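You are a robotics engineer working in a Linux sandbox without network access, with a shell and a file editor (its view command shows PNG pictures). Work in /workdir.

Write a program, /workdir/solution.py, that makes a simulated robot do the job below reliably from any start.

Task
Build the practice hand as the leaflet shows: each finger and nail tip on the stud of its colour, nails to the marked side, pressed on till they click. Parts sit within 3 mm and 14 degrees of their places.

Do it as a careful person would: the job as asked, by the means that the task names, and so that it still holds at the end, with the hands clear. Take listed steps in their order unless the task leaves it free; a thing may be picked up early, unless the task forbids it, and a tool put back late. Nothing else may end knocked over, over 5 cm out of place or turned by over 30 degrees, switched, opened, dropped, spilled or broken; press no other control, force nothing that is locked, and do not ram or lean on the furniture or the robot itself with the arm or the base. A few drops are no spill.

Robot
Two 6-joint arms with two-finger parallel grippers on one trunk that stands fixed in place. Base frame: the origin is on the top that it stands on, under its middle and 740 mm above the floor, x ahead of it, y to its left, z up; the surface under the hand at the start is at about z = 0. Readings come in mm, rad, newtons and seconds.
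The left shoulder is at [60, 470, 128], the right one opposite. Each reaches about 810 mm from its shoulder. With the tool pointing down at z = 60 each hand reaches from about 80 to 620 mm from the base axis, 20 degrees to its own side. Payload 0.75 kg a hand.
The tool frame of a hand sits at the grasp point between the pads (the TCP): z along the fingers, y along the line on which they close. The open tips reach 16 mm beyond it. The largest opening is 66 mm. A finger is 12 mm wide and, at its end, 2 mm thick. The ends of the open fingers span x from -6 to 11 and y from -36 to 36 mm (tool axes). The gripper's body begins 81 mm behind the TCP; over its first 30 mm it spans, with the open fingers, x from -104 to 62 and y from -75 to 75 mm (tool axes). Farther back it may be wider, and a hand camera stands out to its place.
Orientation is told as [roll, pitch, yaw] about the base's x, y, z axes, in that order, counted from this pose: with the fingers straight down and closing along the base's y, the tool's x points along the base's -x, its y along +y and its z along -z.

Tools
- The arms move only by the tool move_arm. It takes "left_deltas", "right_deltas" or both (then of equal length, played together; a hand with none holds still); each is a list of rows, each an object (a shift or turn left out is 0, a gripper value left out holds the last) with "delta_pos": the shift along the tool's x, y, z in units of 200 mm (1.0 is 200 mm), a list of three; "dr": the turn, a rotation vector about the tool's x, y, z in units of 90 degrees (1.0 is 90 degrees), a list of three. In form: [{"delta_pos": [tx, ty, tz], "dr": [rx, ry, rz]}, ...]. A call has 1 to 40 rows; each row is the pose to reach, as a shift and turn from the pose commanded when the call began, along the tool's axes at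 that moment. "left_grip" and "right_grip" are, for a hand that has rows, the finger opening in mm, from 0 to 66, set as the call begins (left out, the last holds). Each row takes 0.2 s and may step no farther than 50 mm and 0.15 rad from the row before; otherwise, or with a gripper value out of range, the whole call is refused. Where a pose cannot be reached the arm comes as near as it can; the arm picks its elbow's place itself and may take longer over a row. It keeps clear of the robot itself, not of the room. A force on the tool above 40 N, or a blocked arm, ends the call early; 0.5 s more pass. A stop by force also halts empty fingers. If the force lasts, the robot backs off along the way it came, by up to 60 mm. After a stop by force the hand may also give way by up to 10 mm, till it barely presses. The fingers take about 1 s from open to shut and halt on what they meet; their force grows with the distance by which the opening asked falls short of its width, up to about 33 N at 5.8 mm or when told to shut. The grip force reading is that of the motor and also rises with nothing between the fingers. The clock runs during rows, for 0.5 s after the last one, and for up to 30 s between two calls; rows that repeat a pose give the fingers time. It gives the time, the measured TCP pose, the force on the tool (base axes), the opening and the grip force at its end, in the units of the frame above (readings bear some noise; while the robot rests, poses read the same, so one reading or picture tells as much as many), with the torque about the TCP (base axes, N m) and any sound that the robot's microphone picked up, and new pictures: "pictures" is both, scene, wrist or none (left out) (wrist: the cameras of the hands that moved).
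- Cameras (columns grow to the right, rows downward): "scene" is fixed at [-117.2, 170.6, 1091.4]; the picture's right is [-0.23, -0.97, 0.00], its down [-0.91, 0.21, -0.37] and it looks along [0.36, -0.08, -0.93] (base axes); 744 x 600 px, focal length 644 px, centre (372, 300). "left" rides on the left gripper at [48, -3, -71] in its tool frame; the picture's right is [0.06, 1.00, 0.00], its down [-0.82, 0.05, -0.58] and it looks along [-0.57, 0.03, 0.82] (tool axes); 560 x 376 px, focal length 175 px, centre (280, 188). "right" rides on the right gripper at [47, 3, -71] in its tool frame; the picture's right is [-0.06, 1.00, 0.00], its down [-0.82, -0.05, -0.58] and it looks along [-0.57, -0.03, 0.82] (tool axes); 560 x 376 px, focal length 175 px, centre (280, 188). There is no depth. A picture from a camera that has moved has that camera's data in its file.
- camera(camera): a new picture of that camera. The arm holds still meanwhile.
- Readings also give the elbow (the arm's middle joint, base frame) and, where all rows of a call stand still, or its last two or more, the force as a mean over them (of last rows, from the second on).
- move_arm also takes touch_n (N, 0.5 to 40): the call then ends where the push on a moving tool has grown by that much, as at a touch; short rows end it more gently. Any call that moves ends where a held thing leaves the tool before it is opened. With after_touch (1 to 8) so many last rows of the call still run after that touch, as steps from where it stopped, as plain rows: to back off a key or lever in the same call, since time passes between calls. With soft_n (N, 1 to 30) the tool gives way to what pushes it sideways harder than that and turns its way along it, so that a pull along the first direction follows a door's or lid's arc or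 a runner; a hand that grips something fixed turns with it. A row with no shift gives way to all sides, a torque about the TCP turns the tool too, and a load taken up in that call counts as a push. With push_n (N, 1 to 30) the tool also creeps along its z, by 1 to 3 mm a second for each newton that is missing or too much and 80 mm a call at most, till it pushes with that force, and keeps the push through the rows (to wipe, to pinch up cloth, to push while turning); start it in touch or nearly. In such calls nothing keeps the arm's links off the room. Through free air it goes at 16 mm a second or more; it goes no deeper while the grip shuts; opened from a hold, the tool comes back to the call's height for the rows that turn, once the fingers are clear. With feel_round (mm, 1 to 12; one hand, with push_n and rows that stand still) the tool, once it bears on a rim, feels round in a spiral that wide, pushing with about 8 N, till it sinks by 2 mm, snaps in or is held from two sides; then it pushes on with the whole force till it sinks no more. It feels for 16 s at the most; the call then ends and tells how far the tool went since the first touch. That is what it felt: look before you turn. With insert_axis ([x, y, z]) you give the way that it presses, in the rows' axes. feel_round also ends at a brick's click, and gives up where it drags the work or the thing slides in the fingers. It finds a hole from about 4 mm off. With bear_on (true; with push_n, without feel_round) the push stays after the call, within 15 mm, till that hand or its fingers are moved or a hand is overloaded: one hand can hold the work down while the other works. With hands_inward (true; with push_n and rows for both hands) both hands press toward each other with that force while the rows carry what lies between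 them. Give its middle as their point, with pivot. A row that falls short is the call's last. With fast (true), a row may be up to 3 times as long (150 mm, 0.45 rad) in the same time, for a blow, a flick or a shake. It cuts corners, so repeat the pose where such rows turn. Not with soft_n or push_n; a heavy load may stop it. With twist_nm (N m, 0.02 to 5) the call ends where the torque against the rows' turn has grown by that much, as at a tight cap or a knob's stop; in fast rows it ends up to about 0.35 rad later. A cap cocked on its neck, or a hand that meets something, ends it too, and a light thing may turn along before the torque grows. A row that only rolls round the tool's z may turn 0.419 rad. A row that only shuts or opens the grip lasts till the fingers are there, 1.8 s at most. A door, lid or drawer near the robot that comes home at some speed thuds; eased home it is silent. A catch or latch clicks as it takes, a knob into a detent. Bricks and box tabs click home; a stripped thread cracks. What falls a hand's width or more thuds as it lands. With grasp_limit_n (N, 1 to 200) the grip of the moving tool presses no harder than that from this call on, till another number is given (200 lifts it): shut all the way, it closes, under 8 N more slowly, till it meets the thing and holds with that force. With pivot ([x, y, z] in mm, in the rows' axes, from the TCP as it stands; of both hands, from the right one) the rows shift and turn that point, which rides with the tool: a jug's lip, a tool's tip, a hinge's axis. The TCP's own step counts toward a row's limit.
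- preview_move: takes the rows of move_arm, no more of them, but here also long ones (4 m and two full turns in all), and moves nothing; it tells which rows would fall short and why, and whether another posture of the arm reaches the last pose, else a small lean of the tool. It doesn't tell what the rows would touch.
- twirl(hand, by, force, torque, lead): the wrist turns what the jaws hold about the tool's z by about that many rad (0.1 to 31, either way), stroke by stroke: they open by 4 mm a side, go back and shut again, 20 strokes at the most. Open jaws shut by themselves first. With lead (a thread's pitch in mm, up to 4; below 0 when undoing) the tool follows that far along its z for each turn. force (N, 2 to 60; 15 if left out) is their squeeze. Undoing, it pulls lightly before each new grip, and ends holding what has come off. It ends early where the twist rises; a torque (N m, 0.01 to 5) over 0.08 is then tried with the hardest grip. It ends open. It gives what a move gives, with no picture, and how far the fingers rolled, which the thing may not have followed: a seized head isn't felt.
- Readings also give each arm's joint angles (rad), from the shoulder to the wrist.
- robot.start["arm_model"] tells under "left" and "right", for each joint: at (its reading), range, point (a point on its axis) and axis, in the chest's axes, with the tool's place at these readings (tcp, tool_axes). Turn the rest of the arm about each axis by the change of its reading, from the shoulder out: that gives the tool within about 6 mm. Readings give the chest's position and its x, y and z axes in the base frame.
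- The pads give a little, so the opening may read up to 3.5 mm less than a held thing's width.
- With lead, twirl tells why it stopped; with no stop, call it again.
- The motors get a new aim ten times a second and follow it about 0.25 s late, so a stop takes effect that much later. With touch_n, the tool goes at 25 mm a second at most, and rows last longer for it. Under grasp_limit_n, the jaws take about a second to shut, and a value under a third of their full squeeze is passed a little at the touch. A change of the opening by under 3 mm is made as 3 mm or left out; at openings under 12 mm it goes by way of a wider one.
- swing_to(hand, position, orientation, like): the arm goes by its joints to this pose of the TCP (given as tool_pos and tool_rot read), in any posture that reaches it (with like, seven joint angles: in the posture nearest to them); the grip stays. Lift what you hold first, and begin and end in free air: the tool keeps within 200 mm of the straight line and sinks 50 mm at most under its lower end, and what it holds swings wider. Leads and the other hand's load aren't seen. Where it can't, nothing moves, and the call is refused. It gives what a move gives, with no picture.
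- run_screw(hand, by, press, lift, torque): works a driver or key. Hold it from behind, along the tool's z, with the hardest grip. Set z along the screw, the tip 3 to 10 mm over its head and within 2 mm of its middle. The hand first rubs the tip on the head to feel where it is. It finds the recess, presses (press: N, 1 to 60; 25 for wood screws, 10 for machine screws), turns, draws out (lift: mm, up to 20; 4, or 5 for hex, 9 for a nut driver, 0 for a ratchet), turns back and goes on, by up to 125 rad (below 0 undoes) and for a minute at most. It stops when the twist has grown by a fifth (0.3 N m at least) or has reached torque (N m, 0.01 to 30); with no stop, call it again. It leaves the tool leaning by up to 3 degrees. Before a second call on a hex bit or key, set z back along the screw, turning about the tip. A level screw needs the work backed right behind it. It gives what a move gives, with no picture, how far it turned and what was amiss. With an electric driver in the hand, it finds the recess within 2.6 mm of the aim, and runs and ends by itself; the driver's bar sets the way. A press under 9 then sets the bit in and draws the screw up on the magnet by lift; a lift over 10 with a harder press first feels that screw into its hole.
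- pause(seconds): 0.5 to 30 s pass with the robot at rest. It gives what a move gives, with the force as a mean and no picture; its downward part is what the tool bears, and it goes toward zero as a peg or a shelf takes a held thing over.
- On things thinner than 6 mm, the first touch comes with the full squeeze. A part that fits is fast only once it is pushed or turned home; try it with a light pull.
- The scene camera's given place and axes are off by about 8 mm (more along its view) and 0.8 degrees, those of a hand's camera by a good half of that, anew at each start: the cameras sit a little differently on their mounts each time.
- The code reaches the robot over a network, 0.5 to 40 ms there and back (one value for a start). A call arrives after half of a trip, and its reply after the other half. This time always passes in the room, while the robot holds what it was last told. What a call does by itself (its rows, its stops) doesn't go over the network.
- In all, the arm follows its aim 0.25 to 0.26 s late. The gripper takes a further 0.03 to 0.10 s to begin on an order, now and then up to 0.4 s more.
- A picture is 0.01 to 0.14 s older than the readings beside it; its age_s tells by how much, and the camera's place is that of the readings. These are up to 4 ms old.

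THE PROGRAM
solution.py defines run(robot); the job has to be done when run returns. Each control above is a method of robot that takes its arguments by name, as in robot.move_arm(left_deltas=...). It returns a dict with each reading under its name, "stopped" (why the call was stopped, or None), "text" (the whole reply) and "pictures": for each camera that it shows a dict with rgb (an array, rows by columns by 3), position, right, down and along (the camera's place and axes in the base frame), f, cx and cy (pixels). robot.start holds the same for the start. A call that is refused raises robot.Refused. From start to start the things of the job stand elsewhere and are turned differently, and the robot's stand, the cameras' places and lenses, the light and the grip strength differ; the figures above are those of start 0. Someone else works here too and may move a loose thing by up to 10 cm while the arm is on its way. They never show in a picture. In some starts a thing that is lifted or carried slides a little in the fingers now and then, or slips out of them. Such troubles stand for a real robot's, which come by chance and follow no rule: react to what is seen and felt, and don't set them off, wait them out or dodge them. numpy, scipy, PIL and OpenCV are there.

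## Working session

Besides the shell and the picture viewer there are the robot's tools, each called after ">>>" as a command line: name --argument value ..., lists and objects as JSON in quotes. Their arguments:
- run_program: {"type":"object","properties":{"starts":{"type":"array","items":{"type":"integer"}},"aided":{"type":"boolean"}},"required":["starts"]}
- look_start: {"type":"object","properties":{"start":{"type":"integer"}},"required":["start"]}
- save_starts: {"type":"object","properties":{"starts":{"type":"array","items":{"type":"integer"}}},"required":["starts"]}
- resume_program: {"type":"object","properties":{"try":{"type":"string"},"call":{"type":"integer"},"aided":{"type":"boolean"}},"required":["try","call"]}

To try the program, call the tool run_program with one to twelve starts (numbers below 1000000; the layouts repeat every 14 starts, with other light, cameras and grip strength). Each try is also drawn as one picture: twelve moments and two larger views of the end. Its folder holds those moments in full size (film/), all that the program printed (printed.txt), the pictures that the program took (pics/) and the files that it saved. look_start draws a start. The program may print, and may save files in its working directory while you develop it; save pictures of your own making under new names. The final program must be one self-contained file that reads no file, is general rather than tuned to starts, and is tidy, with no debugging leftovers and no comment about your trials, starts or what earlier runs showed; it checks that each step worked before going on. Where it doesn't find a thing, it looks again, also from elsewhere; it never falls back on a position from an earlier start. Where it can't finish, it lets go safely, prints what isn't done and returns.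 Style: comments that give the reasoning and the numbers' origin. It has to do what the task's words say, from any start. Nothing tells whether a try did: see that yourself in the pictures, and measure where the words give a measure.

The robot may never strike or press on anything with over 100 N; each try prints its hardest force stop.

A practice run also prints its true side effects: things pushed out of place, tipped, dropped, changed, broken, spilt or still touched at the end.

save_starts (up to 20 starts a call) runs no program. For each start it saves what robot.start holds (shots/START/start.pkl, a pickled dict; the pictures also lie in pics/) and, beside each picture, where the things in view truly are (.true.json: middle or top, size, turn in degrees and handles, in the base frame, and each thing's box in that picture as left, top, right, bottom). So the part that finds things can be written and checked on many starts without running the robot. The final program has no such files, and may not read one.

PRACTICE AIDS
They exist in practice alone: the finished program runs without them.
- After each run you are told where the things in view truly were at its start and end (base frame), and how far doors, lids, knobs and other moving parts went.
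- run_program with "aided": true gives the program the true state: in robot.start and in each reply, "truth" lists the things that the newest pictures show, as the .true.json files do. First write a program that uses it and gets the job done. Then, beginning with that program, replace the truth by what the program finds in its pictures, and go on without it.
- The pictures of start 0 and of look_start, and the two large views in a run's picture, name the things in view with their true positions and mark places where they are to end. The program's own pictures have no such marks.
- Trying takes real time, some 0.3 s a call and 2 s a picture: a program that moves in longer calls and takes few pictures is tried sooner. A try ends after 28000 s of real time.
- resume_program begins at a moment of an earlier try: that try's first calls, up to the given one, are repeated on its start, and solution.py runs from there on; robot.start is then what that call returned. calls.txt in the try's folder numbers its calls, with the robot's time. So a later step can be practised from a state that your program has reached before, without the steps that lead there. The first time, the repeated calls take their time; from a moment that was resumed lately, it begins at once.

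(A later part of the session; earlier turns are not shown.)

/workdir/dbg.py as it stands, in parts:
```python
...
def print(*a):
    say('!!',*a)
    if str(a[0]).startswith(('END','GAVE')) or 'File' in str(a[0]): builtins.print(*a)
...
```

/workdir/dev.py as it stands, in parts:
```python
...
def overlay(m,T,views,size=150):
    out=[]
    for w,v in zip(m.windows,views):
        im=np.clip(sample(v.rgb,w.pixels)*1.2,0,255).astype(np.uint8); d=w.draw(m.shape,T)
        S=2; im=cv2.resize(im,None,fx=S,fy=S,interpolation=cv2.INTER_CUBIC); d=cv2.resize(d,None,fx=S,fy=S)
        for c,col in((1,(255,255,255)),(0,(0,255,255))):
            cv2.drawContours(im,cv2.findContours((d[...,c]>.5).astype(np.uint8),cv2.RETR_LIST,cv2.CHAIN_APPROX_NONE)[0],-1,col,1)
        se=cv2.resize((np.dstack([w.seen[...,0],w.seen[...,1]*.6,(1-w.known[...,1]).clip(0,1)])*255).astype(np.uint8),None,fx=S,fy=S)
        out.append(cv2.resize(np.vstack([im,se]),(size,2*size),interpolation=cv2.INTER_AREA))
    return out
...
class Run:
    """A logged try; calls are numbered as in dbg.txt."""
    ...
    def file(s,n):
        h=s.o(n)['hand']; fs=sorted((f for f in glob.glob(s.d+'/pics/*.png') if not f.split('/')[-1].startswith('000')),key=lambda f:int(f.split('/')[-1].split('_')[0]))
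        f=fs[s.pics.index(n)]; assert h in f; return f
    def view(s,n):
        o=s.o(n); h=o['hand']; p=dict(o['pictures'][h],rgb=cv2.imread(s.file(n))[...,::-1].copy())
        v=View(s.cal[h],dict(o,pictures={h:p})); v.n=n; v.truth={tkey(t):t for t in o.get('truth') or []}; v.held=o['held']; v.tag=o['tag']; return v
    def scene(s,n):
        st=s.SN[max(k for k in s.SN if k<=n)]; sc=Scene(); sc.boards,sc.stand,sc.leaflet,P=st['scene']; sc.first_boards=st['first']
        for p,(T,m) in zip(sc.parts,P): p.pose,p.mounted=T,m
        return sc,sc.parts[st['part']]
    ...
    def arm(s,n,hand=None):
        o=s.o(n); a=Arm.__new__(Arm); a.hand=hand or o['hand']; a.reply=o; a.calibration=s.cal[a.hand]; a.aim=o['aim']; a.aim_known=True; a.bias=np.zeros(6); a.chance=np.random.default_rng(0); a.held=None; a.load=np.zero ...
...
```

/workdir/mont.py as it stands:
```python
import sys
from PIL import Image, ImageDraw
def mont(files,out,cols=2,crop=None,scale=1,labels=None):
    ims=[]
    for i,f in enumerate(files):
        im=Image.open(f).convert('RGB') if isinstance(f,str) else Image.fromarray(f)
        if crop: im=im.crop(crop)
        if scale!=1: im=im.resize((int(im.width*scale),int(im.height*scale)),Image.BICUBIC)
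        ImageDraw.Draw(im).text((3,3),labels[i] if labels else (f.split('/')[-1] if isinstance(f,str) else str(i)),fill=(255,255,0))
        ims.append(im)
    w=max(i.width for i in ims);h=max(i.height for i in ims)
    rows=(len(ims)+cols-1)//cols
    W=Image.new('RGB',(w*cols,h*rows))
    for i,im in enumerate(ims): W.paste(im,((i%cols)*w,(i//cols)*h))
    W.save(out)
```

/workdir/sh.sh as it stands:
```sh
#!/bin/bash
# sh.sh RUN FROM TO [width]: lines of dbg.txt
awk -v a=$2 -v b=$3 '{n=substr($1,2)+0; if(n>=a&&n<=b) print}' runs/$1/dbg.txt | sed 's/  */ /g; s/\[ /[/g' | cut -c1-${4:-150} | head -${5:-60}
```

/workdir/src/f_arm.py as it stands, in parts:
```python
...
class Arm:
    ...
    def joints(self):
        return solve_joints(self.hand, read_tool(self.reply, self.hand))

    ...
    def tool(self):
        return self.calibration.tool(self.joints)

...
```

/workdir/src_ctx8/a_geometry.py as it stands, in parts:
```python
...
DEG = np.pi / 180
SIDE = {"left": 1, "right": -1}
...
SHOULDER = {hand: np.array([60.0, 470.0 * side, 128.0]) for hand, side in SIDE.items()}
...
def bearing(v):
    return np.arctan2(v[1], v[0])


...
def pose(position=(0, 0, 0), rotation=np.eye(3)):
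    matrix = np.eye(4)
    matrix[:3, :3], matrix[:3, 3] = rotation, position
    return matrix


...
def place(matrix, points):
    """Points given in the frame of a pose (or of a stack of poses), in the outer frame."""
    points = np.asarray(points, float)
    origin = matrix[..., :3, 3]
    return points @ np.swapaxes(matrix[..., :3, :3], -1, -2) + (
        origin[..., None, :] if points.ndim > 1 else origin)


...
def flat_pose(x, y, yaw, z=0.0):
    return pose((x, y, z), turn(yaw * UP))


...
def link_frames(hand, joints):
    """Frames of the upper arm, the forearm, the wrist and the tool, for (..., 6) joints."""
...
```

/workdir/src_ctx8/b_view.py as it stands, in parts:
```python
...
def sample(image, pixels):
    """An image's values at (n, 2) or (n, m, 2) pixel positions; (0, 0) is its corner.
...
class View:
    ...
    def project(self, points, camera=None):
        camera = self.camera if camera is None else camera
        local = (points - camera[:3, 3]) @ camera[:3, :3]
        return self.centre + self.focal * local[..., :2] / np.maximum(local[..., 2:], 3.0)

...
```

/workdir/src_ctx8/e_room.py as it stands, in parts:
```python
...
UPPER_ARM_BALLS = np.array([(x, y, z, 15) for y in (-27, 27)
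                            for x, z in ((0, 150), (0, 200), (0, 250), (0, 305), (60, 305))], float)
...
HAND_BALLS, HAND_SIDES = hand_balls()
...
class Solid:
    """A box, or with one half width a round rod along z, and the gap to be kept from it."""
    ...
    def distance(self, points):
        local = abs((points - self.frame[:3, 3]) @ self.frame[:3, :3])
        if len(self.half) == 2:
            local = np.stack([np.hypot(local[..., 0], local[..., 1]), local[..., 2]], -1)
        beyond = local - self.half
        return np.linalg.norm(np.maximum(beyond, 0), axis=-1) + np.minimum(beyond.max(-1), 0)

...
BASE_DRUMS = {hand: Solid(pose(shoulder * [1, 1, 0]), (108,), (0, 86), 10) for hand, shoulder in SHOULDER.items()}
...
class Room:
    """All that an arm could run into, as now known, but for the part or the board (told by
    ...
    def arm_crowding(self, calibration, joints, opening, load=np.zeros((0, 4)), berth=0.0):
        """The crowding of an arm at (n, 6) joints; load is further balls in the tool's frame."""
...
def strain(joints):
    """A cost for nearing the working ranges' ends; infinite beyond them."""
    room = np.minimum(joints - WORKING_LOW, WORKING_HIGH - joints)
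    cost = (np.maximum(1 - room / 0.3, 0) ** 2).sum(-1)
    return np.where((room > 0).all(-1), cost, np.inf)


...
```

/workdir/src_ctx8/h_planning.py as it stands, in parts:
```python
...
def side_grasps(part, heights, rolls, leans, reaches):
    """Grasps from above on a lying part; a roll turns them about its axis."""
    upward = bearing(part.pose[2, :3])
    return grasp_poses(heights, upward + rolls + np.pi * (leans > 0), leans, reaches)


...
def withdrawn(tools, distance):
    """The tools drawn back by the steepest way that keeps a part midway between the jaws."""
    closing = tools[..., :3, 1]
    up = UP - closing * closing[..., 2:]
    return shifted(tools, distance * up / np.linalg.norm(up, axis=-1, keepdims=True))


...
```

```bash
cd /workdir && export OMP_NUM_THREADS=1 OPENBLAS_NUM_THREADS=1 && grep -h "out of reach" runs/022_start22/dbg.txt runs/022_start19/dbg.txt | cut -c1-215 | sed 's/hand out of reach, approached as far as the arm can://' | head -9; ./sh.sh 022_start22 150 180 120; python3 - <<'E'
from dev import *
R=Run('022_start25'); a=R.arm(459); sc,_=R.scene(459); room=Room(sc)
up=link_frames('right',a.joints)[0]; P=place(up,UPPER_ARM_BALLS[:,:3])
print([ (s.distance(P)-15).min().round(1) for s in room.solids[3:5]])
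for name,ns in (('022_start22',(180,210,218,226,234,242,927,935)),('022_start19',(922,))):
  R=Run(name)
  for n in ns:
    o=R.o(n); h=o['hand']; a=R.arm(n)
    for q,w in ((a.joints,'at'),(o['target'],'tg')):
        T=link_frames(h,q)[3]; hand=HAND_BALLS[:,:3]+(a.opening/2*HAND_SIDES)[:,None]*Y; P=place(T,hand); d=BASE_DRUMS[h].distance(P); i=d.argmin()
        print(n,w,q,'op %.0f drum %.1f'%(a.opening,d[i]),hand[i].round(0),'r %.0f z %.0f'%(np.linalg.norm((P[i]-SHOULDER[h])[:2]),P[i,2]))
E
```

```text
#180    >> left left  row 9 (row 9: the arm would meet the robot's body; short by 10.0 mm and 0.087 rad)
#210    >> left left  row 9 (row 9: the arm would meet the robot's body; short by 13.0 mm and 0.122 rad)
#218    >> left left  row 16 (row 16: the arm would meet the robot's body; short by 5.0 mm and 0.14 rad)
#226    >> left left  row 9 (row 9: the arm would meet the robot's body; short by 5.0 mm and 0.052 rad)
#234    >> left left  row 16 (row 16: the arm would meet the robot's body; short by 5.0 mm and 0.157 rad)
#242    >> left left  row 9 (row 9: the arm would meet the robot's body; short by 13.0 mm and 0.122 rad)
#927    >> left left  row 8 (row 8: the arm would meet the robot's body; short by 6.0 mm and 0.052 rad)
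#935    >> left left  row 20 (row 20: the arm would meet the robot's body; short by 7.0 mm and 0.14 rad)
#922    >> right right  row 9 (row 9: the arm would meet the robot's body; short by 2.0 mm and 0.07 rad)
#150 MOUNTED Fy TRUE [0. 0.2 0. ] tilt 0 yaw 0 real t=366
#152 overview 0.95 moved [-1.6 -1.6 0. ] 0.1 [143.6 0.2 0. ] -99.5 ERR [-2. -2.5 0. ] 0.4
#152 == inspect Fg
#156 inspect Fg 0.87 [125. 349. 9.] tilt 90 ERR [0.6 1.6 -0.3] tilt 0
#156 move Fg None True
#156 eased 10.5
#156 slide [64. 291.8 18.7] [64.1 268.8 18.7]
#163 in [-0. -0.3 0.5] [1.3, -0.4, 1.9]
#164 slid [0.4 3.2 0.6] [1.2, 9.8, 12.8]
#175 board off plan [-0.6 -0.1] -0.5 total [-0. -17.7] -0.6 ERR [-0. 1.1]
#175 == inspect Fg
#179 inspect Fg 0.76 [127. 349. 9.] tilt 90 ERR [2.3 0.9 -0.3] tilt 0
#179 move Fg 6.8 True
#179 plan left lean 60 pinch [-0.8 0. 33.3] open+6 roll -0
#180 >> left left hand out of reach, approached as far as the arm can: row 9 (row 9: the arm would meet the robot's body
#180 !! The green finger: the left arm fell short.
[np.float64(-3.0), np.float64(6.0)]
180 at [-0.67 -0.21  0.95 -0.2   1.24 -0.36] op 24 drum 9.9 [ 22.  38. -30.] r 118 z 88
180 tg [-0.67 -0.16  0.94 -0.24  1.26 -0.39] op 24 drum 7.3 [ 22.  38. -30.] r 115 z 85
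210 at [-0.61 -0.2   0.93 -0.17  1.28 -0.24] op 32 drum 10.9 [ 17.  33. -12.] r 119 z 73
210 tg [-0.62 -0.04  0.89 -0.27  1.33 -0.32] op 32 drum 9.4 [ 19.  36. -18.] r 117 z 71
218 at [-0.66 -0.11  0.91 -0.24  1.3  -0.27] op 32 drum 11.4 [ 20.  39. -24.] r 119 z 80
218 tg [-0.61 -0.04  0.9  -0.27  1.33 -0.33] op 32 drum 7.9 [ 19.  36. -18.] r 116 z 71
226 at [-0.61 -0.14  0.91 -0.2   1.3  -0.26] op 32 drum 12.1 [ 17.  33. -12.] r 120 z 70
226 tg [-0.62 -0.04  0.89 -0.27  1.33 -0.32] op 32 drum 9.6 [ 17.  33. -12.] r 118 z 66
234 at [-0.66 -0.12  0.91 -0.24  1.3  -0.26] op 32 drum 11.2 [ 20.  39. -24.] r 119 z 80
234 tg [-0.61 -0.04  0.9  -0.27  1.33 -0.33] op 32 drum 8.0 [ 19.  36. -18.] r 116 z 71
242 at [-0.61 -0.2   0.93 -0.18  1.27 -0.24] op 27 drum 11.7 [ 19.  34. -18.] r 120 z 77
242 tg [-0.62 -0.04  0.89 -0.27  1.33 -0.32] op 27 drum 10.7 [ 19.  34. -18.] r 119 z 71
927 at [-0.61 -0.23  0.94 -0.16  1.27 -0.21] op 27 drum 10.5 [ 17.  31. -12.] r 118 z 73
927 tg [-0.63 -0.05  0.91 -0.27  1.33 -0.33] op 27 drum 7.1 [ 20.  37. -24.] r 115 z 77
935 at [-0.75 -0.28  0.86 -0.18  1.39  1.84] op 27 drum 23.3 [ 14. -24.   0.] r 131 z 90
935 tg [-0.59  0.03  0.87 -0.29  1.42  2.85] op 27 drum 8.3 [-22. -37. -24.] r 116 z 83
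922 at [ 0.61 -0.27  0.88 -0.02  1.33  1.27] op 26 drum 19.4 [ 16. -27.  -6.] r 126 z 92
922 tg [ 0.28 -0.12  0.9   0.32  1.27  0.06] op 26 drum 25.8 [ 29. -43. -42.] r 133 z 93
```

```bash
cd /workdir && ls exp; head -40 t_prev.py | cut -c1-200; grep -l preview exp/* | head -3; grep -l -r "preview_move" runs/*/calls.txt | head
```

```text
base.py
cal.py
e2.py
e3.py
e4.py
e5.py
e6.py
e6h.py
e7.py
e8.py
x_prev.py
x_survey.py
from dev import *
import re,collections
D=pickle.load(open('runs/017_start0/prev.pkl','rb'))
print(collections.Counter(re.search(r'\(row \d+: ([^;]*)',t).group(1) if 'short' in t else 'ok' for _,_,t in D))
bad=[];good=[]
for h,path,t in D:
    m=re.search(r'\(row (\d+): ([^;]*)',t); k=int(m.group(1))-1 if m else 40
    if m and 'body' in m.group(2): bad.append((h,path[k]))
    good+=[(h,q) for q in path[max(k-6,0):k]]
def feats(h,q):
    up,fore,wr,tool=link_frames(h,q); S=SHOULDER[h]; f={}
    col=Solid(pose(S*[1,1,0]),(70,),(0,165),12); pl=Solid(pose(S*[1,1,0]),(105,),(0,25),12); fs=fixed_solids()
    P=place(tool,HAND_BALLS[:,:3]+15*HAND_SIDES[:,None]*Y); r=HAND_BALLS[:,3]
    F=place(fore,FOREARM_BALLS[:,:3]); U=place(up,UPPER_ARM_BALLS[:,:3])
    d=lambda s,P,r:(s.distance(P)-r).min()
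    return [d(col,P[:-4],r[:-4]),d(col,P[-4:],42),d(pl,P,r),min(d(fs[1],P,r),999),d(fs[2],P,r),d(fs[2],F,38),(np.linalg.norm(P[:,None]-U,axis=-1)-r[:,None]).min(),(np.linalg.norm(P[:-4,None]-F,axis=-1
if __name__=='__main__':
  np.set_printoptions(precision=0,suppress=True,linewidth=200)
  Bd=np.array([feats(*x) for x in bad]); Gd=np.array([feats(*x) for x in good])
  print('col colH plate mastfoot pole poleF upper fore wristdist wz wout'); print('good min',Gd.min(0)); print('good 2%',np.percentile(Gd,2,axis=0)); print(len(Bd))
  mast=np.minimum(Bd[:,3],Bd[:,4])<45
  print('mast',mast.sum()); print(Bd[mast][np.argsort(-np.minimum(Bd[mast,3],Bd[mast,4]))][:14])
  o=Bd[~mast]; print(o[np.argsort(-o[:,:3].min(1))][:36])
exp/e2.py
exp/x_prev.py
runs/003_start0/calls.txt
runs/017_start0/calls.txt
```

```bash
cd /workdir && export OMP_NUM_THREADS=1 OPENBLAS_NUM_THREADS=1 && cat exp/x_prev.py | cut -c1-220; python3 - <<'E'
import pickle
D=pickle.load(open('runs/017_start0/prev.pkl','rb')); print(len(D)); 
for t in [t for _,_,t in D if 'body' in t][:2]+[t for _,_,t in D if 'short' not in t][:1]: print(repr(t[:500]))
E
```

```text
def run(robot):
    job=Builder(robot); rng=np.random.default_rng(1); out=[]
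    for hand in ('left','right'):
        arm=job.use(hand); s=SIDE[hand]; job.go_near(arm,(230,290,220,-45,0,0)); arm.grip(30)
        q0=solve_joints(hand,arm.aim); n=0
        while n<(420 if hand=='left' else 200):
            if n%4==3: p=np.r_[rng.uniform(50,170)*heading(rng.uniform(-.3,1.9)*s)[:2],rng.uniform(10,120)]
            else: p=SHOULDER[hand]*[1,1,0]+rng.uniform(90,240)*heading(-s*rng.uniform(.3,2.0))+rng.uniform(10,90)*UP
            T=tool_poses(p[None],rng.uniform(-np.pi,np.pi,1),rng.uniform(-60,60,1)*DEG,rng.uniform(-25,25,1)*DEG)[0]
            q=solve_joints(hand,T)
            if not np.isfinite(strain(q)): continue
            path=q0+(1-np.linspace(1,0,41)[1:,None]**1.5)*(q-q0); tools=link_frames(hand,path)[3]; steps=[inverse(arm.aim)@t for t in tools]
            if max(np.linalg.norm(turn_vector(t)) for t in steps)>3.0: continue
            try: r=robot.preview_move(**{hand+'_deltas':[{"delta_pos":(t[:3,3]/200).tolist(),"dr":(turn_vector(t)/(np.pi/2)).tolist()} for t in steps]})
            except robot.Refused as e: print('refused',e); n+=1; continue
            out.append((hand,path,r['text'])); n+=1
            if n<5 and hand=='left': print(r['text'][:400])
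    pickle.dump(out,open('prev.pkl','wb'))
620
"left hand would fall short: row 35, 36, 37, 38, 39, 40 (row 35: the arm would meet the robot's body; short by 6.0 mm and 0.07 rad; no clear posture reaches the last pose from here; it does with the tool turned by [0.227, -0.07, 0.105] rad about the base axes)"
"left hand would fall short: row 27, 28, 29, 30, 31, 32, 33, 34, 35, 36, 37, 38, 39, 40 (row 27: the arm would meet the robot's body; short by 9.0 mm and 0.07 rad; no clear posture reaches the last pose from here)"
'every row is in reach'
```

```bash
cd /workdir && export OMP_NUM_THREADS=1 OPENBLAS_NUM_THREADS=1 && cat > t_pr3.py <<'E'
from dev import *
import re
D=pickle.load(open('runs/017_start0/prev.pkl','rb'))
rows=[]
for h,path,t in D:
    m=re.search(r'\(row (\d+): ([^;]*)',t); k=int(m.group(1))-1 if m else 40
    if m and 'body' in m.group(2) and k>0:
        T=link_frames(h,path[k])[3]
        if np.linalg.norm(T[:2,3]-SHOULDER[h][:2])<300: rows.append((h,path[k],path[k-1]))
good=[(h,path[k]) for h,path,t in D for m in [re.search(r'\(row (\d+): ([^;]*)',t)] for k in range(max((int(m.group(1))-1 if m else 40)-8,0),(int(m.group(1))-1 if m else 40))]
hand=HAND_BALLS[:,:3]+(15*HAND_SIDES)[:,None]*Y
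def near(h,q):
    P=place(link_frames(h,q)[3],hand); d=BASE_DRUMS[h].distance(P); i=d.argmin(); v=P[i]-SHOULDER[h]*[1,1,0]
    return d[i],hand[i],np.hypot(*v[:2]),v[2],bearing(v)/DEG*SIDE[h]
if __name__=='__main__':
    print(len(rows))
    A=[(near(h,b),near(h,g)[0]) for h,b,g in rows]; A.sort(key=lambda a:-a[0][0])
    for a,g in A[:22]+A[22::12]: print('%.0f (%.0f)'%(a[0],g),a[1].round(0),'r %.0f z %.0f az %.0f'%a[2:])
    G=[near(h,q) for h,q in good]; G.sort(key=lambda a:a[0]); print('good')
    for a in G[:60:5]: print('%.0f'%a[0],a[1].round(0),'r %.0f z %.0f az %.0f'%a[2:])
E
python3 t_pr3.py
```

```text
184
63 (67) [-2. 17. 16.] r 43 z 149 az 151
19 (22) [ -2. -17.  16.] r 103 z 105 az -67
18 (22) [ 9. 17. 16.] r 115 z 103 az -73
15 (17) [ -2. -17.  16.] r 75 z 101 az -50
6 (10) [ 9. 15. 16.] r 114 z 64 az -34
6 (8) [ 9. 15. 16.] r 114 z 74 az -39
5 (9) [ 14. -26.   0.] r 113 z 62 az -41
5 (8) [10. 19. 12.] r 113 z 54 az -44
5 (8) [-15.  32. -12.] r 112 z 89 az -45
5 (10) [ 10. -19.  12.] r 113 z 34 az -38
5 (8) [-2. 15. 16.] r 99 z 91 az -76
4 (8) [-22. -38. -24.] r 106 z 90 az -64
4 (7) [-2. 17. 16.] r 91 z 90 az -40
4 (6) [ 11. -21.   8.] r 110 z 89 az -46
4 (8) [-6. 23.  4.] r 112 z 88 az -43
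4 (6) [16. 29. -6.] r 112 z 86 az -35
4 (9) [16. 29. -6.] r 112 z 84 az -32
3 (5) [14. 26.  0.] r 111 z 86 az -35
3 (6) [ 22. -42. -30.] r 111 z 85 az -39
3 (7) [ 19. -35. -18.] r 111 z 75 az -54
3 (7) [ 14. -26.   0.] r 111 z 85 az -41
3 (8) [ 20.  75. -71.] r 111 z 75 az -35
3 (6) [ 17.  17. -12.] r 110 z 87 az -102
1 (5) [11. 21.  8.] r 109 z 85 az -52
0 (4) [ 17.  32. -12.] r 108 z 84 az -45
-0 (2) [-22.  45. -52.] r 108 z 78 az -97
-1 (2) [ 17. -32. -12.] r 107 z 84 az -42
-2 (1) [ 10. -19.  12.] r 106 z 83 az -59
-3 (-1) [ 9. 17. 16.] r 105 z 81 az -67
-4 (-3) [ 62.  11. -82.] r 104 z 79 az -42
-4 (-1) [ 9. 17. 16.] r 104 z 82 az -79
-5 (-3) [-15.  32. -12.] r 103 z 75 az -86
-6 (-2) [ 20.  75. -71.] r 98 z 80 az -98
-7 (-4) [ 20. -75. -71.] r 101 z 76 az -52
-8 (-5) [-18.  35. -18.] r 100 z 76 az -80
-11 (-8) [ 29.  45. -42.] r 97 z 72 az -77
good
-9 [ 20. -38. -24.] r 99 z 71 az -70
-8 [-26. -42. -30.] r 100 z 73 az -70
-7 [ 20. -75. -71.] r 101 z 77 az -4
-6 [ 29.  45. -42.] r 102 z 79 az -89
-5 [ 29.  45. -42.] r 99 z 81 az -68
-5 [ 26.  43. -36.] r 103 z 78 az -83
-5 [-20. -75. -71.] r 96 z 81 az -71
-4 [ 20. -38. -24.] r 104 z 80 az -76
-4 [ 19.  35. -18.] r 104 z 79 az -87
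-4 [-112.   22. -106.] r 101 z 82 az -42
-4 [ 11. -21.   8.] r 102 z 82 az -76
-3 [  1.  32. -12.] r 105 z 82 az -71
```

```bash
cd /workdir && export OMP_NUM_THREADS=1 OPENBLAS_NUM_THREADS=1 && cat > t_pr4.py <<'E'
from t_pr3 import *
from scipy.optimize import minimize
def pts(h,q): return (place(link_frames(h,q)[3],hand[:-4])-SHOULDER[h]*[1,1,0])*[1,SIDE[h],1]
Pb=np.array([pts(h,b) for h,b,g in rows]); Pg=np.array([pts(h,g) for h,b,g in rows]+[pts(h,q) for h,q in good if near(h,q)[0]<25])
keep=np.array([near(h,b)[0]<10 for h,b,g in rows]); Pb=Pb[keep]
def dist(x,P):
    return Solid(flat_pose(0,0,0),x[:2],(0,x[2]),1).distance(P).min(1)-x[3]
def loss(x): return (np.maximum(dist(x,Pb)+0,0)**2).sum()+(np.maximum(-dist(x,Pg),0)**2).sum()
for x0 in ([80,80,70,15],[95,95,80,3],[70,70,60,28]):
    r=minimize(loss,x0,method='Nelder-Mead',options=dict(maxfev=400)); print(r.x,r.fun,np.sort(dist(r.x,Pb))[-6:],np.sort(dist(r.x,Pg))[:6])
def d2(x,P): return Solid(pose(),x[:1],(0,x[1]),1).distance(P).min(1)-x[2]
r=minimize(lambda x:(np.maximum(d2(x,Pb),0)**2).sum()+(np.maximum(-d2(x,Pg),0)**2).sum(),[100,78,8],method='Nelder-Mead'); print(r.x,r.fun,np.sort(d2(r.x,Pb))[-6:],np.sort(d2(r.x,Pg))[:6])
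E
python3 t_pr4.py; ./sh.sh 022_start25 340 392 130
```

```text
[40.13 42.51 49.05 58.35] 6270.010449958199 [11.65 12.23 12.27 13.02 13.68 14.91] [-11.84 -11.12 -11.12 -10.89 -10.89 -10.6 ]
[90.44 89.85 93.87 -4.03] 9146.784043038359 [17.99 18.2  18.76 19.29 19.42 19.62] [-10.59 -10.59  -8.06  -8.06  -7.65  -7.65]
[40.13 42.51 49.05 58.35] 6270.010449971018 [11.65 12.23 12.27 13.02 13.68 14.91] [-11.84 -11.12 -11.12 -10.89 -10.89 -10.6 ]
[112.98  90.15  -7.19] 2319.412481933611 [7.39 7.58 7.63 8.07 8.3  8.45] [-7.05 -7.05 -6.15 -6.15 -5.83 -5.83]
#342 down [-0.5 0.1 0.1] [1.1, -0.3, 1.0]
#342 at grasp [-0.5 0.1 0.1] [1.1, -0.3, 1.0]
#343 width 15.2 11.5 18.0
#344 == mount Fb
#346 held 0.99 w 15.2 foot [1.6 0. 0.4] turn [0. 0.7 0. ] [-0.1 2.6 0.3] tilt -0 yaw -1
#348 held 0.98 w 15.2 foot [1.5 0.1 0.7] turn [0. 1. 0.] [-0.1 1.3 -0.5] tilt 0 yaw -1
#348 stand 0.98 moved [-0.4 -0.3 0. ] -0.0 [169.9 35.9 0. ] 75.4 ERR [1.3 1. 0. ] 0.1
#348 seat [-0.2 0. 0. ]
#348 aim [0.8 0.4 0. ]
#350 above [0.1 -0.6 13.4] [-0.1 -0.1 0.1] F [0.4 0.2 1.6] t=664 TRUE [0.4 -1.1 13. ] tilt 1 yaw 0
#351 touch [-0.3 -0.5 8.6] [0. -0.1 0.1] F [0.2 0.2 5.2] t=665 TRUE [0.4 -1.1 8. ] tilt 1 yaw 0
#351 wiggle 0
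#352 step [0.1 0.4 4.5] [0.3 -0.2 0.1] F [0.1 -1.5 1.6] t=666 TRUE [0.2 -0.2 4. ] tilt 1 yaw 0
#352 wiggle 0
#353 step [-0. 0.4 1.4] [0.2 -0.2 0.1] F [1.4 -4.8 9. ] t=668 TRUE [1.1 0.1 1. ] tilt 1 yaw 0
#354 >> left heard: snap
#354 pushed 16 [-0.1 -0.2 -0.1] [0.2 -0.3 0.1] F [0.7 -3.1 17.4] t=669 TRUE [1.1 0.1 0. ] tilt 0 yaw 0
#357 MOUNTED Fb TRUE [0.2 -0.2 0. ] tilt 0 yaw 0 real t=779
#359 overview 0.96 moved [0.6 1.2 0. ] -0.5 [168.8 36.8 0. ] 74.9 ERR [1.9 2.2 0. ] -0.4
#359 == inspect Fp
#363 inspect Fp 1.05 [121. 360. 18.] tilt 65 ERR [0.3 0.5 2.2] tilt -1
#363 move Fp None True
#363 eased 8.2
#363 slide [155.1 297.9 18.7] [155.5 274.9 18.7]
#366 in [0.3 -0.5 -0.1] [1.9, 0.6, 4.9]
#367 slid [-0.7 0.7 1. ] [-0.3, 6.6, 3.4]
#376 board off plan [-0.1 -0.4] 1.1 total [-12.7 -13.2] 1.7 ERR [0.3 1.9]
#376 == inspect Fp
#380 inspect Fp 0.96 [119. 360. 7.] tilt 90 ERR [0.6 0.8 0.2] tilt 0
#380 move Fp None True
#380 !! The purple finger: there is no way to take hold of it.
#382 == inspect Fp
#386 inspect Fp 0.97 [118. 360. 7.] tilt 90 ERR [0.5 0.9 0.2] tilt 0
#386 move Fp None True
#386 !! The purple finger: there is no way to take hold of it.
#388 == inspect Fp
#392 inspect Fp 0.97 [119. 360. 7.] tilt 90 ERR [0.7 0.9 0.2] tilt 0
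#392 move Fp None True
#392 !! The purple finger: there is no way to take hold of it.
```

```bash
cd /workdir && export OMP_NUM_THREADS=1 OPENBLAS_NUM_THREADS=1 && python3 - <<'E'
from dev import *
ims=[]
for name,ns in (('022_start25',(361,378,380)),('022_start22',(154,177,179))):
    R=Run(name)
    row=[]
    for n in ns:
        m=min(k for k in R.pics if k>=n); row.append(cv2.resize(cv2.imread(R.file(m)),None,fx=.8,fy=.8))
    ims.append(np.hstack(row))
cv2.imwrite('v/a.png',np.vstack(ims))
E
```

```text
(no output)
```

View /workdir/v/a.png

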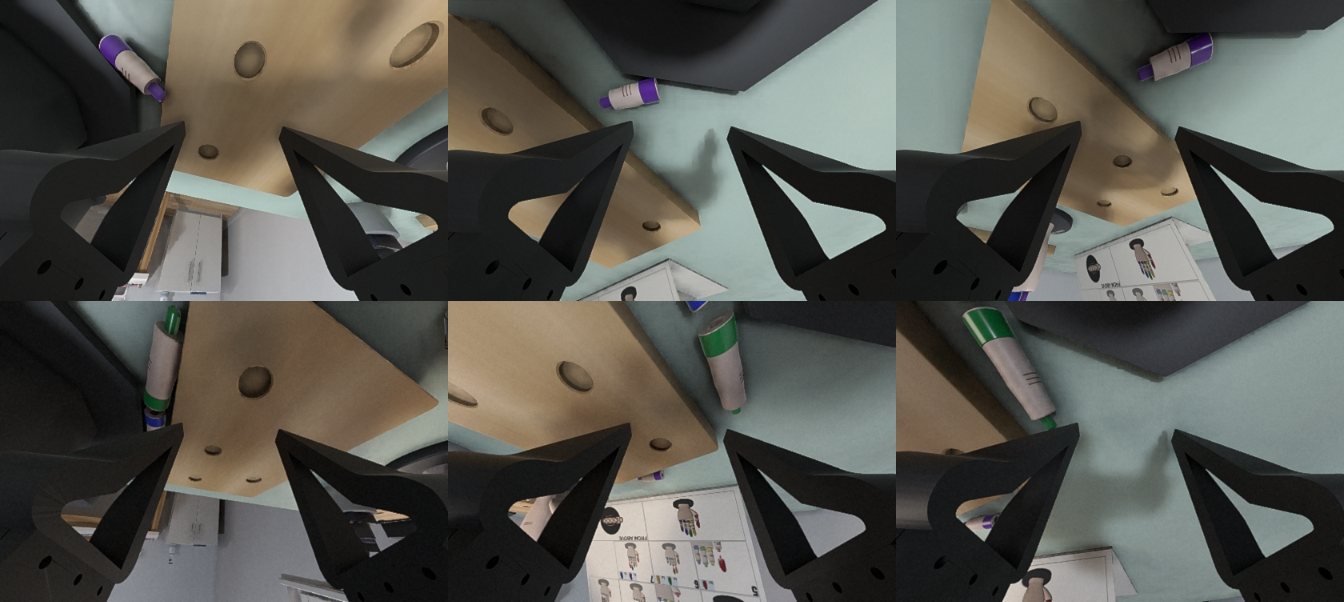

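```bash
cd /workdir && export OMP_NUM_THREADS=1 OPENBLAS_NUM_THREADS=1 && python3 - <<'E'
from dev import *
ims=[]
for name,ns in (('022_start25',(378,380)),('022_start22',(177,179))):
    R=Run(name)
    for n in ns:
        m=min(k for k in R.pics if k>=n); v=R.view(m)
        xs,ys=np.meshgrid(np.arange(0,200,.6),np.arange(500,300,-.6))
        row=[]
        for z in (0,):
            P=np.dstack([xs,ys,0*xs+z]); im=np.clip(sample(v.rgb,v.project(P))*1.6,0,255).astype(np.uint8); im[((P-v.eye)@v.camera[:3,2])<5]=0
            for r in (98,108): cv2.circle(im,(100,50),int(r/.6),(255,255,0),1)
            e=(int(v.eye[0]/.6),int((500-v.eye[1])/.6)); cv2.circle(im,e,4,(255,0,0),-1)
            ims.append(im); print(v.eye)
cv2.imwrite('v/a.png',np.hstack(ims)[...,::-1])
E
```

```text
[123.82 396.28 116.77]
[ 82.02 352.69 114.94]
[ 65.   349.39 104.74]
[146.08 404.38 105.04]
```

View /workdir/v/a.png

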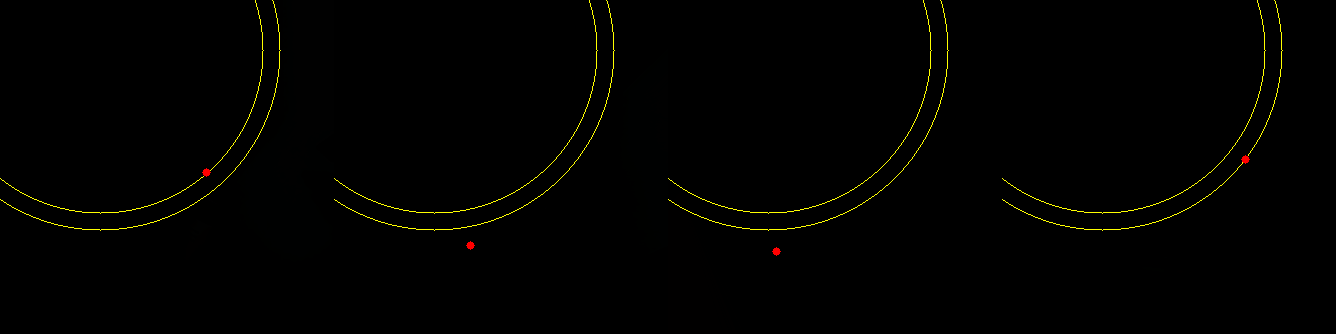

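```bash
cd /workdir && export OMP_NUM_THREADS=1 OPENBLAS_NUM_THREADS=1 && sed -i 's/im=np.clip(sample(v.rgb,w.pixels)\*1.2/im=np.clip(sample(v.rgb,w.pixels)*300/' dev.py && python3 - <<'E'
from dev import *
ims=[]
for name,ns in (('022_start25',(378,380)),('022_start22',(177,179))):
    R=Run(name)
    for n in ns:
        m=min(k for k in R.pics if k>=n); v=R.view(m)
        xs,ys=np.meshgrid(np.arange(0,200,.6),np.arange(500,300,-.6))
        P=np.dstack([xs,ys,0*xs+0]); im=np.clip(sample(v.rgb,v.project(P))**.7*400,0,255).astype(np.uint8); im[((P-v.eye)@v.camera[:3,2])<5]=0
        for r in (98,108): cv2.circle(im,(100,50),int(r/.6),(255,255,0),1)
        e=(int(v.eye[0]/.6),int((500-v.eye[1])/.6)); cv2.circle(im,e,4,(255,0,0),-1)
        ims.append(im)
cv2.imwrite('v/a.png',np.hstack(ims)[...,::-1])
E
```

```text
(no output)
```

View /workdir/v/a.png

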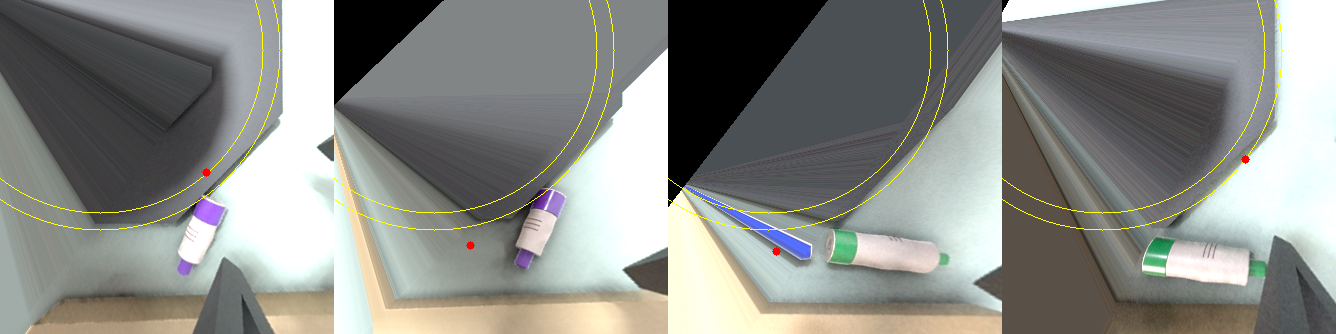

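```bash
cd /workdir && export OMP_NUM_THREADS=1 OPENBLAS_NUM_THREADS=1 && cat > t_why.py <<'E'
from dev import *
def why(room,arm,T,op):
    q=arm.calibration.joints(T)
    if not np.isfinite(q).all(): return 'ik'
    out=['strain %.1f'%strain(q)] if strain(q)>.5 else []
    S=room.solids
    room.solids=[]; base=room.arm_crowding(arm.calibration,q[None],op)[0]
    hand=HAND_BALLS[:,:3]+(op/2*HAND_SIDES)[:,None]*Y; d=BASE_DRUMS[arm.hand].distance(place(link_frames(arm.hand,q)[3],hand)).min()
    if base>.05: out.append('own+drum %.1f (d %.0f)'%(base,d))
    for i,s in enumerate(S):
        room.solids=[s]; c=room.arm_crowding(arm.calibration,q[None],op)[0]-base
        if c>.05: out.append('s%d %.1f'%(i,c))
    room.solids=S
    return ' '.join(out)
if __name__=='__main__':
    R=Run('022_start25'); sc,part=R.scene(382); arm=R.arm(382,'left'); room=Room(sc,part)
    print(part.pose[:3,3],part.pose[:3,2],link_frames('left',arm.joints)[3][:3,3]-arm.tool[:3,3])
    for lean in (45,52,60,75,90,-60,-75):
      for h in (19.8,24.8,30):
        g=side_grasps(part,np.array([h]),np.array([0.]),np.array([lean*DEG]),np.array([3.5]))[0]
        print(lean,h,' | '.join(why(room,arm,withdrawn(part.pose@g,r),24) for r in (0,27)))
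E
python3 t_why.py
```

```text
[126.82 380.57   7.2 ] [-0.38 -0.93  0.  ] [-0.52  0.85 -1.37]
45 19.8 own+drum 1.0 (d 0) s0 1.5 s13 22.7 | own+drum 1.0 (d 0)
45 24.8 own+drum 0.4 (d 4) s0 1.5 s13 22.7 | own+drum 0.4 (d 4)
45 30 own+drum 0.1 (d 8) s0 1.5 s13 22.7 | own+drum 0.1 (d 8)
52 19.8 own+drum 1.6 (d -3) s13 1.8 | own+drum 1.6 (d -3)
52 24.8 own+drum 0.7 (d 1) s13 2.5 | own+drum 0.8 (d 1)
52 30 own+drum 0.2 (d 6) s13 2.6 | own+drum 0.2 (d 6)
60 19.8 own+drum 4.0 (d -10) s13 0.2 | own+drum 3.1 (d -7)
60 24.8 own+drum 2.5 (d -6) s13 0.3 | own+drum 1.8 (d -3)
60 30 own+drum 1.3 (d -1) s13 1.8 | own+drum 0.9 (d 0)
75 19.8 own+drum 9.5 (d -21) s5 0.3 | own+drum 5.8 (d -14)
75 24.8 own+drum 7.4 (d -17) | own+drum 4.1 (d -10)
75 30 own+drum 6.4 (d -15) | own+drum 3.4 (d -8)
90 19.8 own+drum 16.4 (d -30) s5 0.8 s6 0.8 | own+drum 9.4 (d -21) s6 0.8
90 24.8 own+drum 14.1 (d -28) s5 0.7 s6 0.3 | own+drum 7.3 (d -17) s6 0.3
90 30 own+drum 11.8 (d -24) s5 0.1 | own+drum 6.6 (d -16)
-60 19.8 own+drum 6.6 (d -16) | own+drum 4.2 (d -11)
-60 24.8 own+drum 4.7 (d -12) | own+drum 3.0 (d -7)
-60 30 own+drum 3.1 (d -7) s13 0.7 | own+drum 1.8 (d -3)
-75 19.8 own+drum 13.0 (d -26) s5 0.3 s6 0.1 | own+drum 6.2 (d -15)
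-75 24.8 own+drum 10.5 (d -22) s6 0.1 | own+drum 6.2 (d -15)
-75 30 own+drum 9.0 (d -20) s6 0.1 | own+drum 4.5 (d -11)
```

```bash
cd /workdir && for s in 31 34 22 19; do grep -E "== mount|regrip|pushed|turned|snap|MOUNTED|askew|not click" runs/022_start$s/dbg.txt | sed 's/  */ /g; s/\[ /[/g' | awk '/== mount/{printf "\n%s %s",$1,$4; next} /regrip/{printf " R(%s z%s t%s y%s)",$3,$6,$(NF-2),$NF; next} /pushed/{printf " P%s(z%s F%s|%s t%s y%s)",$3,$6,$13,$(NF-4),$(NF-2),$NF; next} /turned/{printf " T(y%s)",$NF; next} /snap/{printf " SNAP"; next} /MOUNTED/{printf " OK"; next} {printf " FAIL"}' | tr -d ']' | cut -c1-250; done
```

```text
#108 Fr R(w=5.1 z-0.5 t1 y13) SNAP P16(z-2.5 F16.8| t1 y13) OK
#148 Fy R(w=5.1 z0.2 t2 y0) SNAP P16(z-1.9 F18.6| t0 y0) OK
#182 Fg R(w=5.1 z-0.1 t1 y0) SNAP P16(z-2.1 F-1.1|0.5 t0 y0) OK
#262 Fb R(w=5.1 z-0.5 t0 y0) SNAP P16(z-2.1 F19.1| t0 y0) OK
#300 Fp R(w=5.1 z0.2 t1 y0) SNAP P16(z-2.5 F15.9| t1 y0) OK
#359 Nr FAIL
#413 Nr FAIL
#460 Nr FAIL
#496 Nr FAIL
#535 Nr FAIL
#571 Nr FAIL
#677 Ny R(w=15.0 z-0.2 t5 y0) P16(z-2.3 F15.1| t14 y-2) P22(z-4.1 F20.9| t15 y-4) R(w=14.7 z-1.3 t2 y0) FAIL
#725 Ny P16(z0.8 F14.8| t8 y2) SNAP P22(z-8.4 F16.9| t3 y4) OK
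#810 Ng SNAP P16(z-1.2 F17.7| t2 y2) OK
#842 Nb P16(z2.3 F5.5|4.5 t7 y-2) SNAP P22(z-9.9 F18.1|0.5 t2 y0) OK
#921 Np SNAP P16(z-1. F[2.8|0.5 t4 y0) OK
#958 Nr
#1076 Nr T(y2) P16(z3.4 F17.6| t2 y2) P22(z-3.3 F17.| t4 y2) T(y4) P22(z-7.9 F20.5| t3 y2) SNAP R(w=15.6 z1.7 t6 y6) OK

#94 Fr R(w=4.8 z0.4 t1 y0) SNAP P16(z-0.9 F18.1| t0 y0) OK
#137 Fy R(w=4.8 z0.2 t0 y0) SNAP P16(z-1. F-5.9| t0 y0) OK
#220 Fg R(w=4.8 z0.5 t1 y0) SNAP P16(z-0.9 F19.4|0.5 t0 y0) OK
#307 Fb R(w=4.8 z0.3 t0 y-2) SNAP P16(z-1.1 F16.9| t0 y0) OK
#388 Fp R(w=4.8 z-0.1 t1 y0) SNAP P16(z-1.7 F19.4| t0 y0) OK
#424 Nr R(w=16.9 z0.1 t2 y-2) SNAP P16(z-4.8 F16.5| t2 y-2) OK
#503 Ny R(w=14.5 z0.6 t4 y-2) SNAP P16(z-4.1 F6.5| t5 y-2) OK
#586 Ng R(w=15.4 z2. t3 y4) SNAP P16(z-3.4 F17.5| t3 y4) OK
#675 Nb R(w=14.3 z0.4 t5 y-2) P16(z-1.8 F4.2|3.5 t6 y-2) P22(z-3.4 F7.2|2.5 t7 y-2) T(y2) P22(z-4.4 F22.2|1.5 t6 y2) R(w=14.3 z0.3 t2 y0) FAIL
#723 Nb
#806 Nb P16(z3.4 F15.7|3.5 t6 y0) SNAP P22(z-1. F7.6|0.5 t5 y0) OK
#840 Np P16(z3.5 F14.5|4.5 t8 y0) P22(z2.4 F19.9|3.5 t7 y0) T(y4) P22(z-0.1 F24.5|1.5 t5 y2) SNAP T(y-9) P22(z-1.7 F23.9|0.5 t6 y-9) OK

#70 Fr R(w=5.0 z-0.4 t0 y-6) SNAP P16(z-1.8 F18.9|0. t0 y-4) OK
#121 Fy R(w=5.0 z2.1 t2 y0) SNAP P16(z0.3 F18.7| t1 y0) OK
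#303 Fb R(w=5.0 z0.4 t4 y0) SNAP P16(z-1.2 F19.2| t1 y0) OK
#473 Fp R(w=5.0 z-0. t1 y2) SNAP P16(z-1.3 F18.9| t0 y2) OK
#533 Nr FAIL
#569 Nr FAIL
#603 Nr R(w=16.8 z-0.1 t4 y0) P16(z-3.9 F15.6| t4 y0) SNAP P22(z-5.2 F23.1| t4 y0) OK
#701 Ny R(w=14.6 z0.5 t4 y-2) SNAP P16(z-4.4 F4.2| t4 y-2) OK
#777 Nb R(w=14.1 z1.4 t2 y4) SNAP P16(z-3.6 F16.9|0.5 t4 y4) OK
#896 Np R(w=13.0 z0.9 t4 y2) SNAP P16(z-4.3 F14.8|0.5 t5 y0) OK

#121 Fr
#218 Fr R(w=4.8 z0.6 t1 y0) SNAP P16(z-0.9 F19.3| t1 y0) OK
#314 Fy R(w=5.0 z0.1 t1 y-2) SNAP P16(z-1.8 F21.| t1 y0) OK
#400 Fg R(w=4.8 z1.1 t0 y2) SNAP P16(z-0.6 F19.3|0.5 t1 y2) OK
#513 Fb R(w=4.8 z-0.6 t0 y2) SNAP P16(z-2.1 F-6.4| t0 y2) OK
#604 Fp R(w=4.8 z0.4 t1 y0) SNAP P16(z-1.3 F16.3| t1 y0) OK
#697 Nr R(w=17.6 z-2.4 t0 y2) SNAP P16(z-7.7 F18.1| t2 y2) OK
#804 Ny R(w=14.8 z-2.2 t6 y0) P16(z-3.7 F19.8| t6 y0) P22(z-5.1 F25.| t6 y0) R(w=15.0 z-2.3 t2 y0) FAIL
#956 Ng SNAP P16(z1.1 F17.3| t0 y4) OK
#987 Nb SNAP P16(z1. F3.8|0.5 t1 y0) OK
#1074 Np SNAP P16(z1.5 F3.6|0.5 t4 y-2) OK
#1108 Ny T(y4) SNAP P16(z-0.1 F16.8| t1 y4) OK
```

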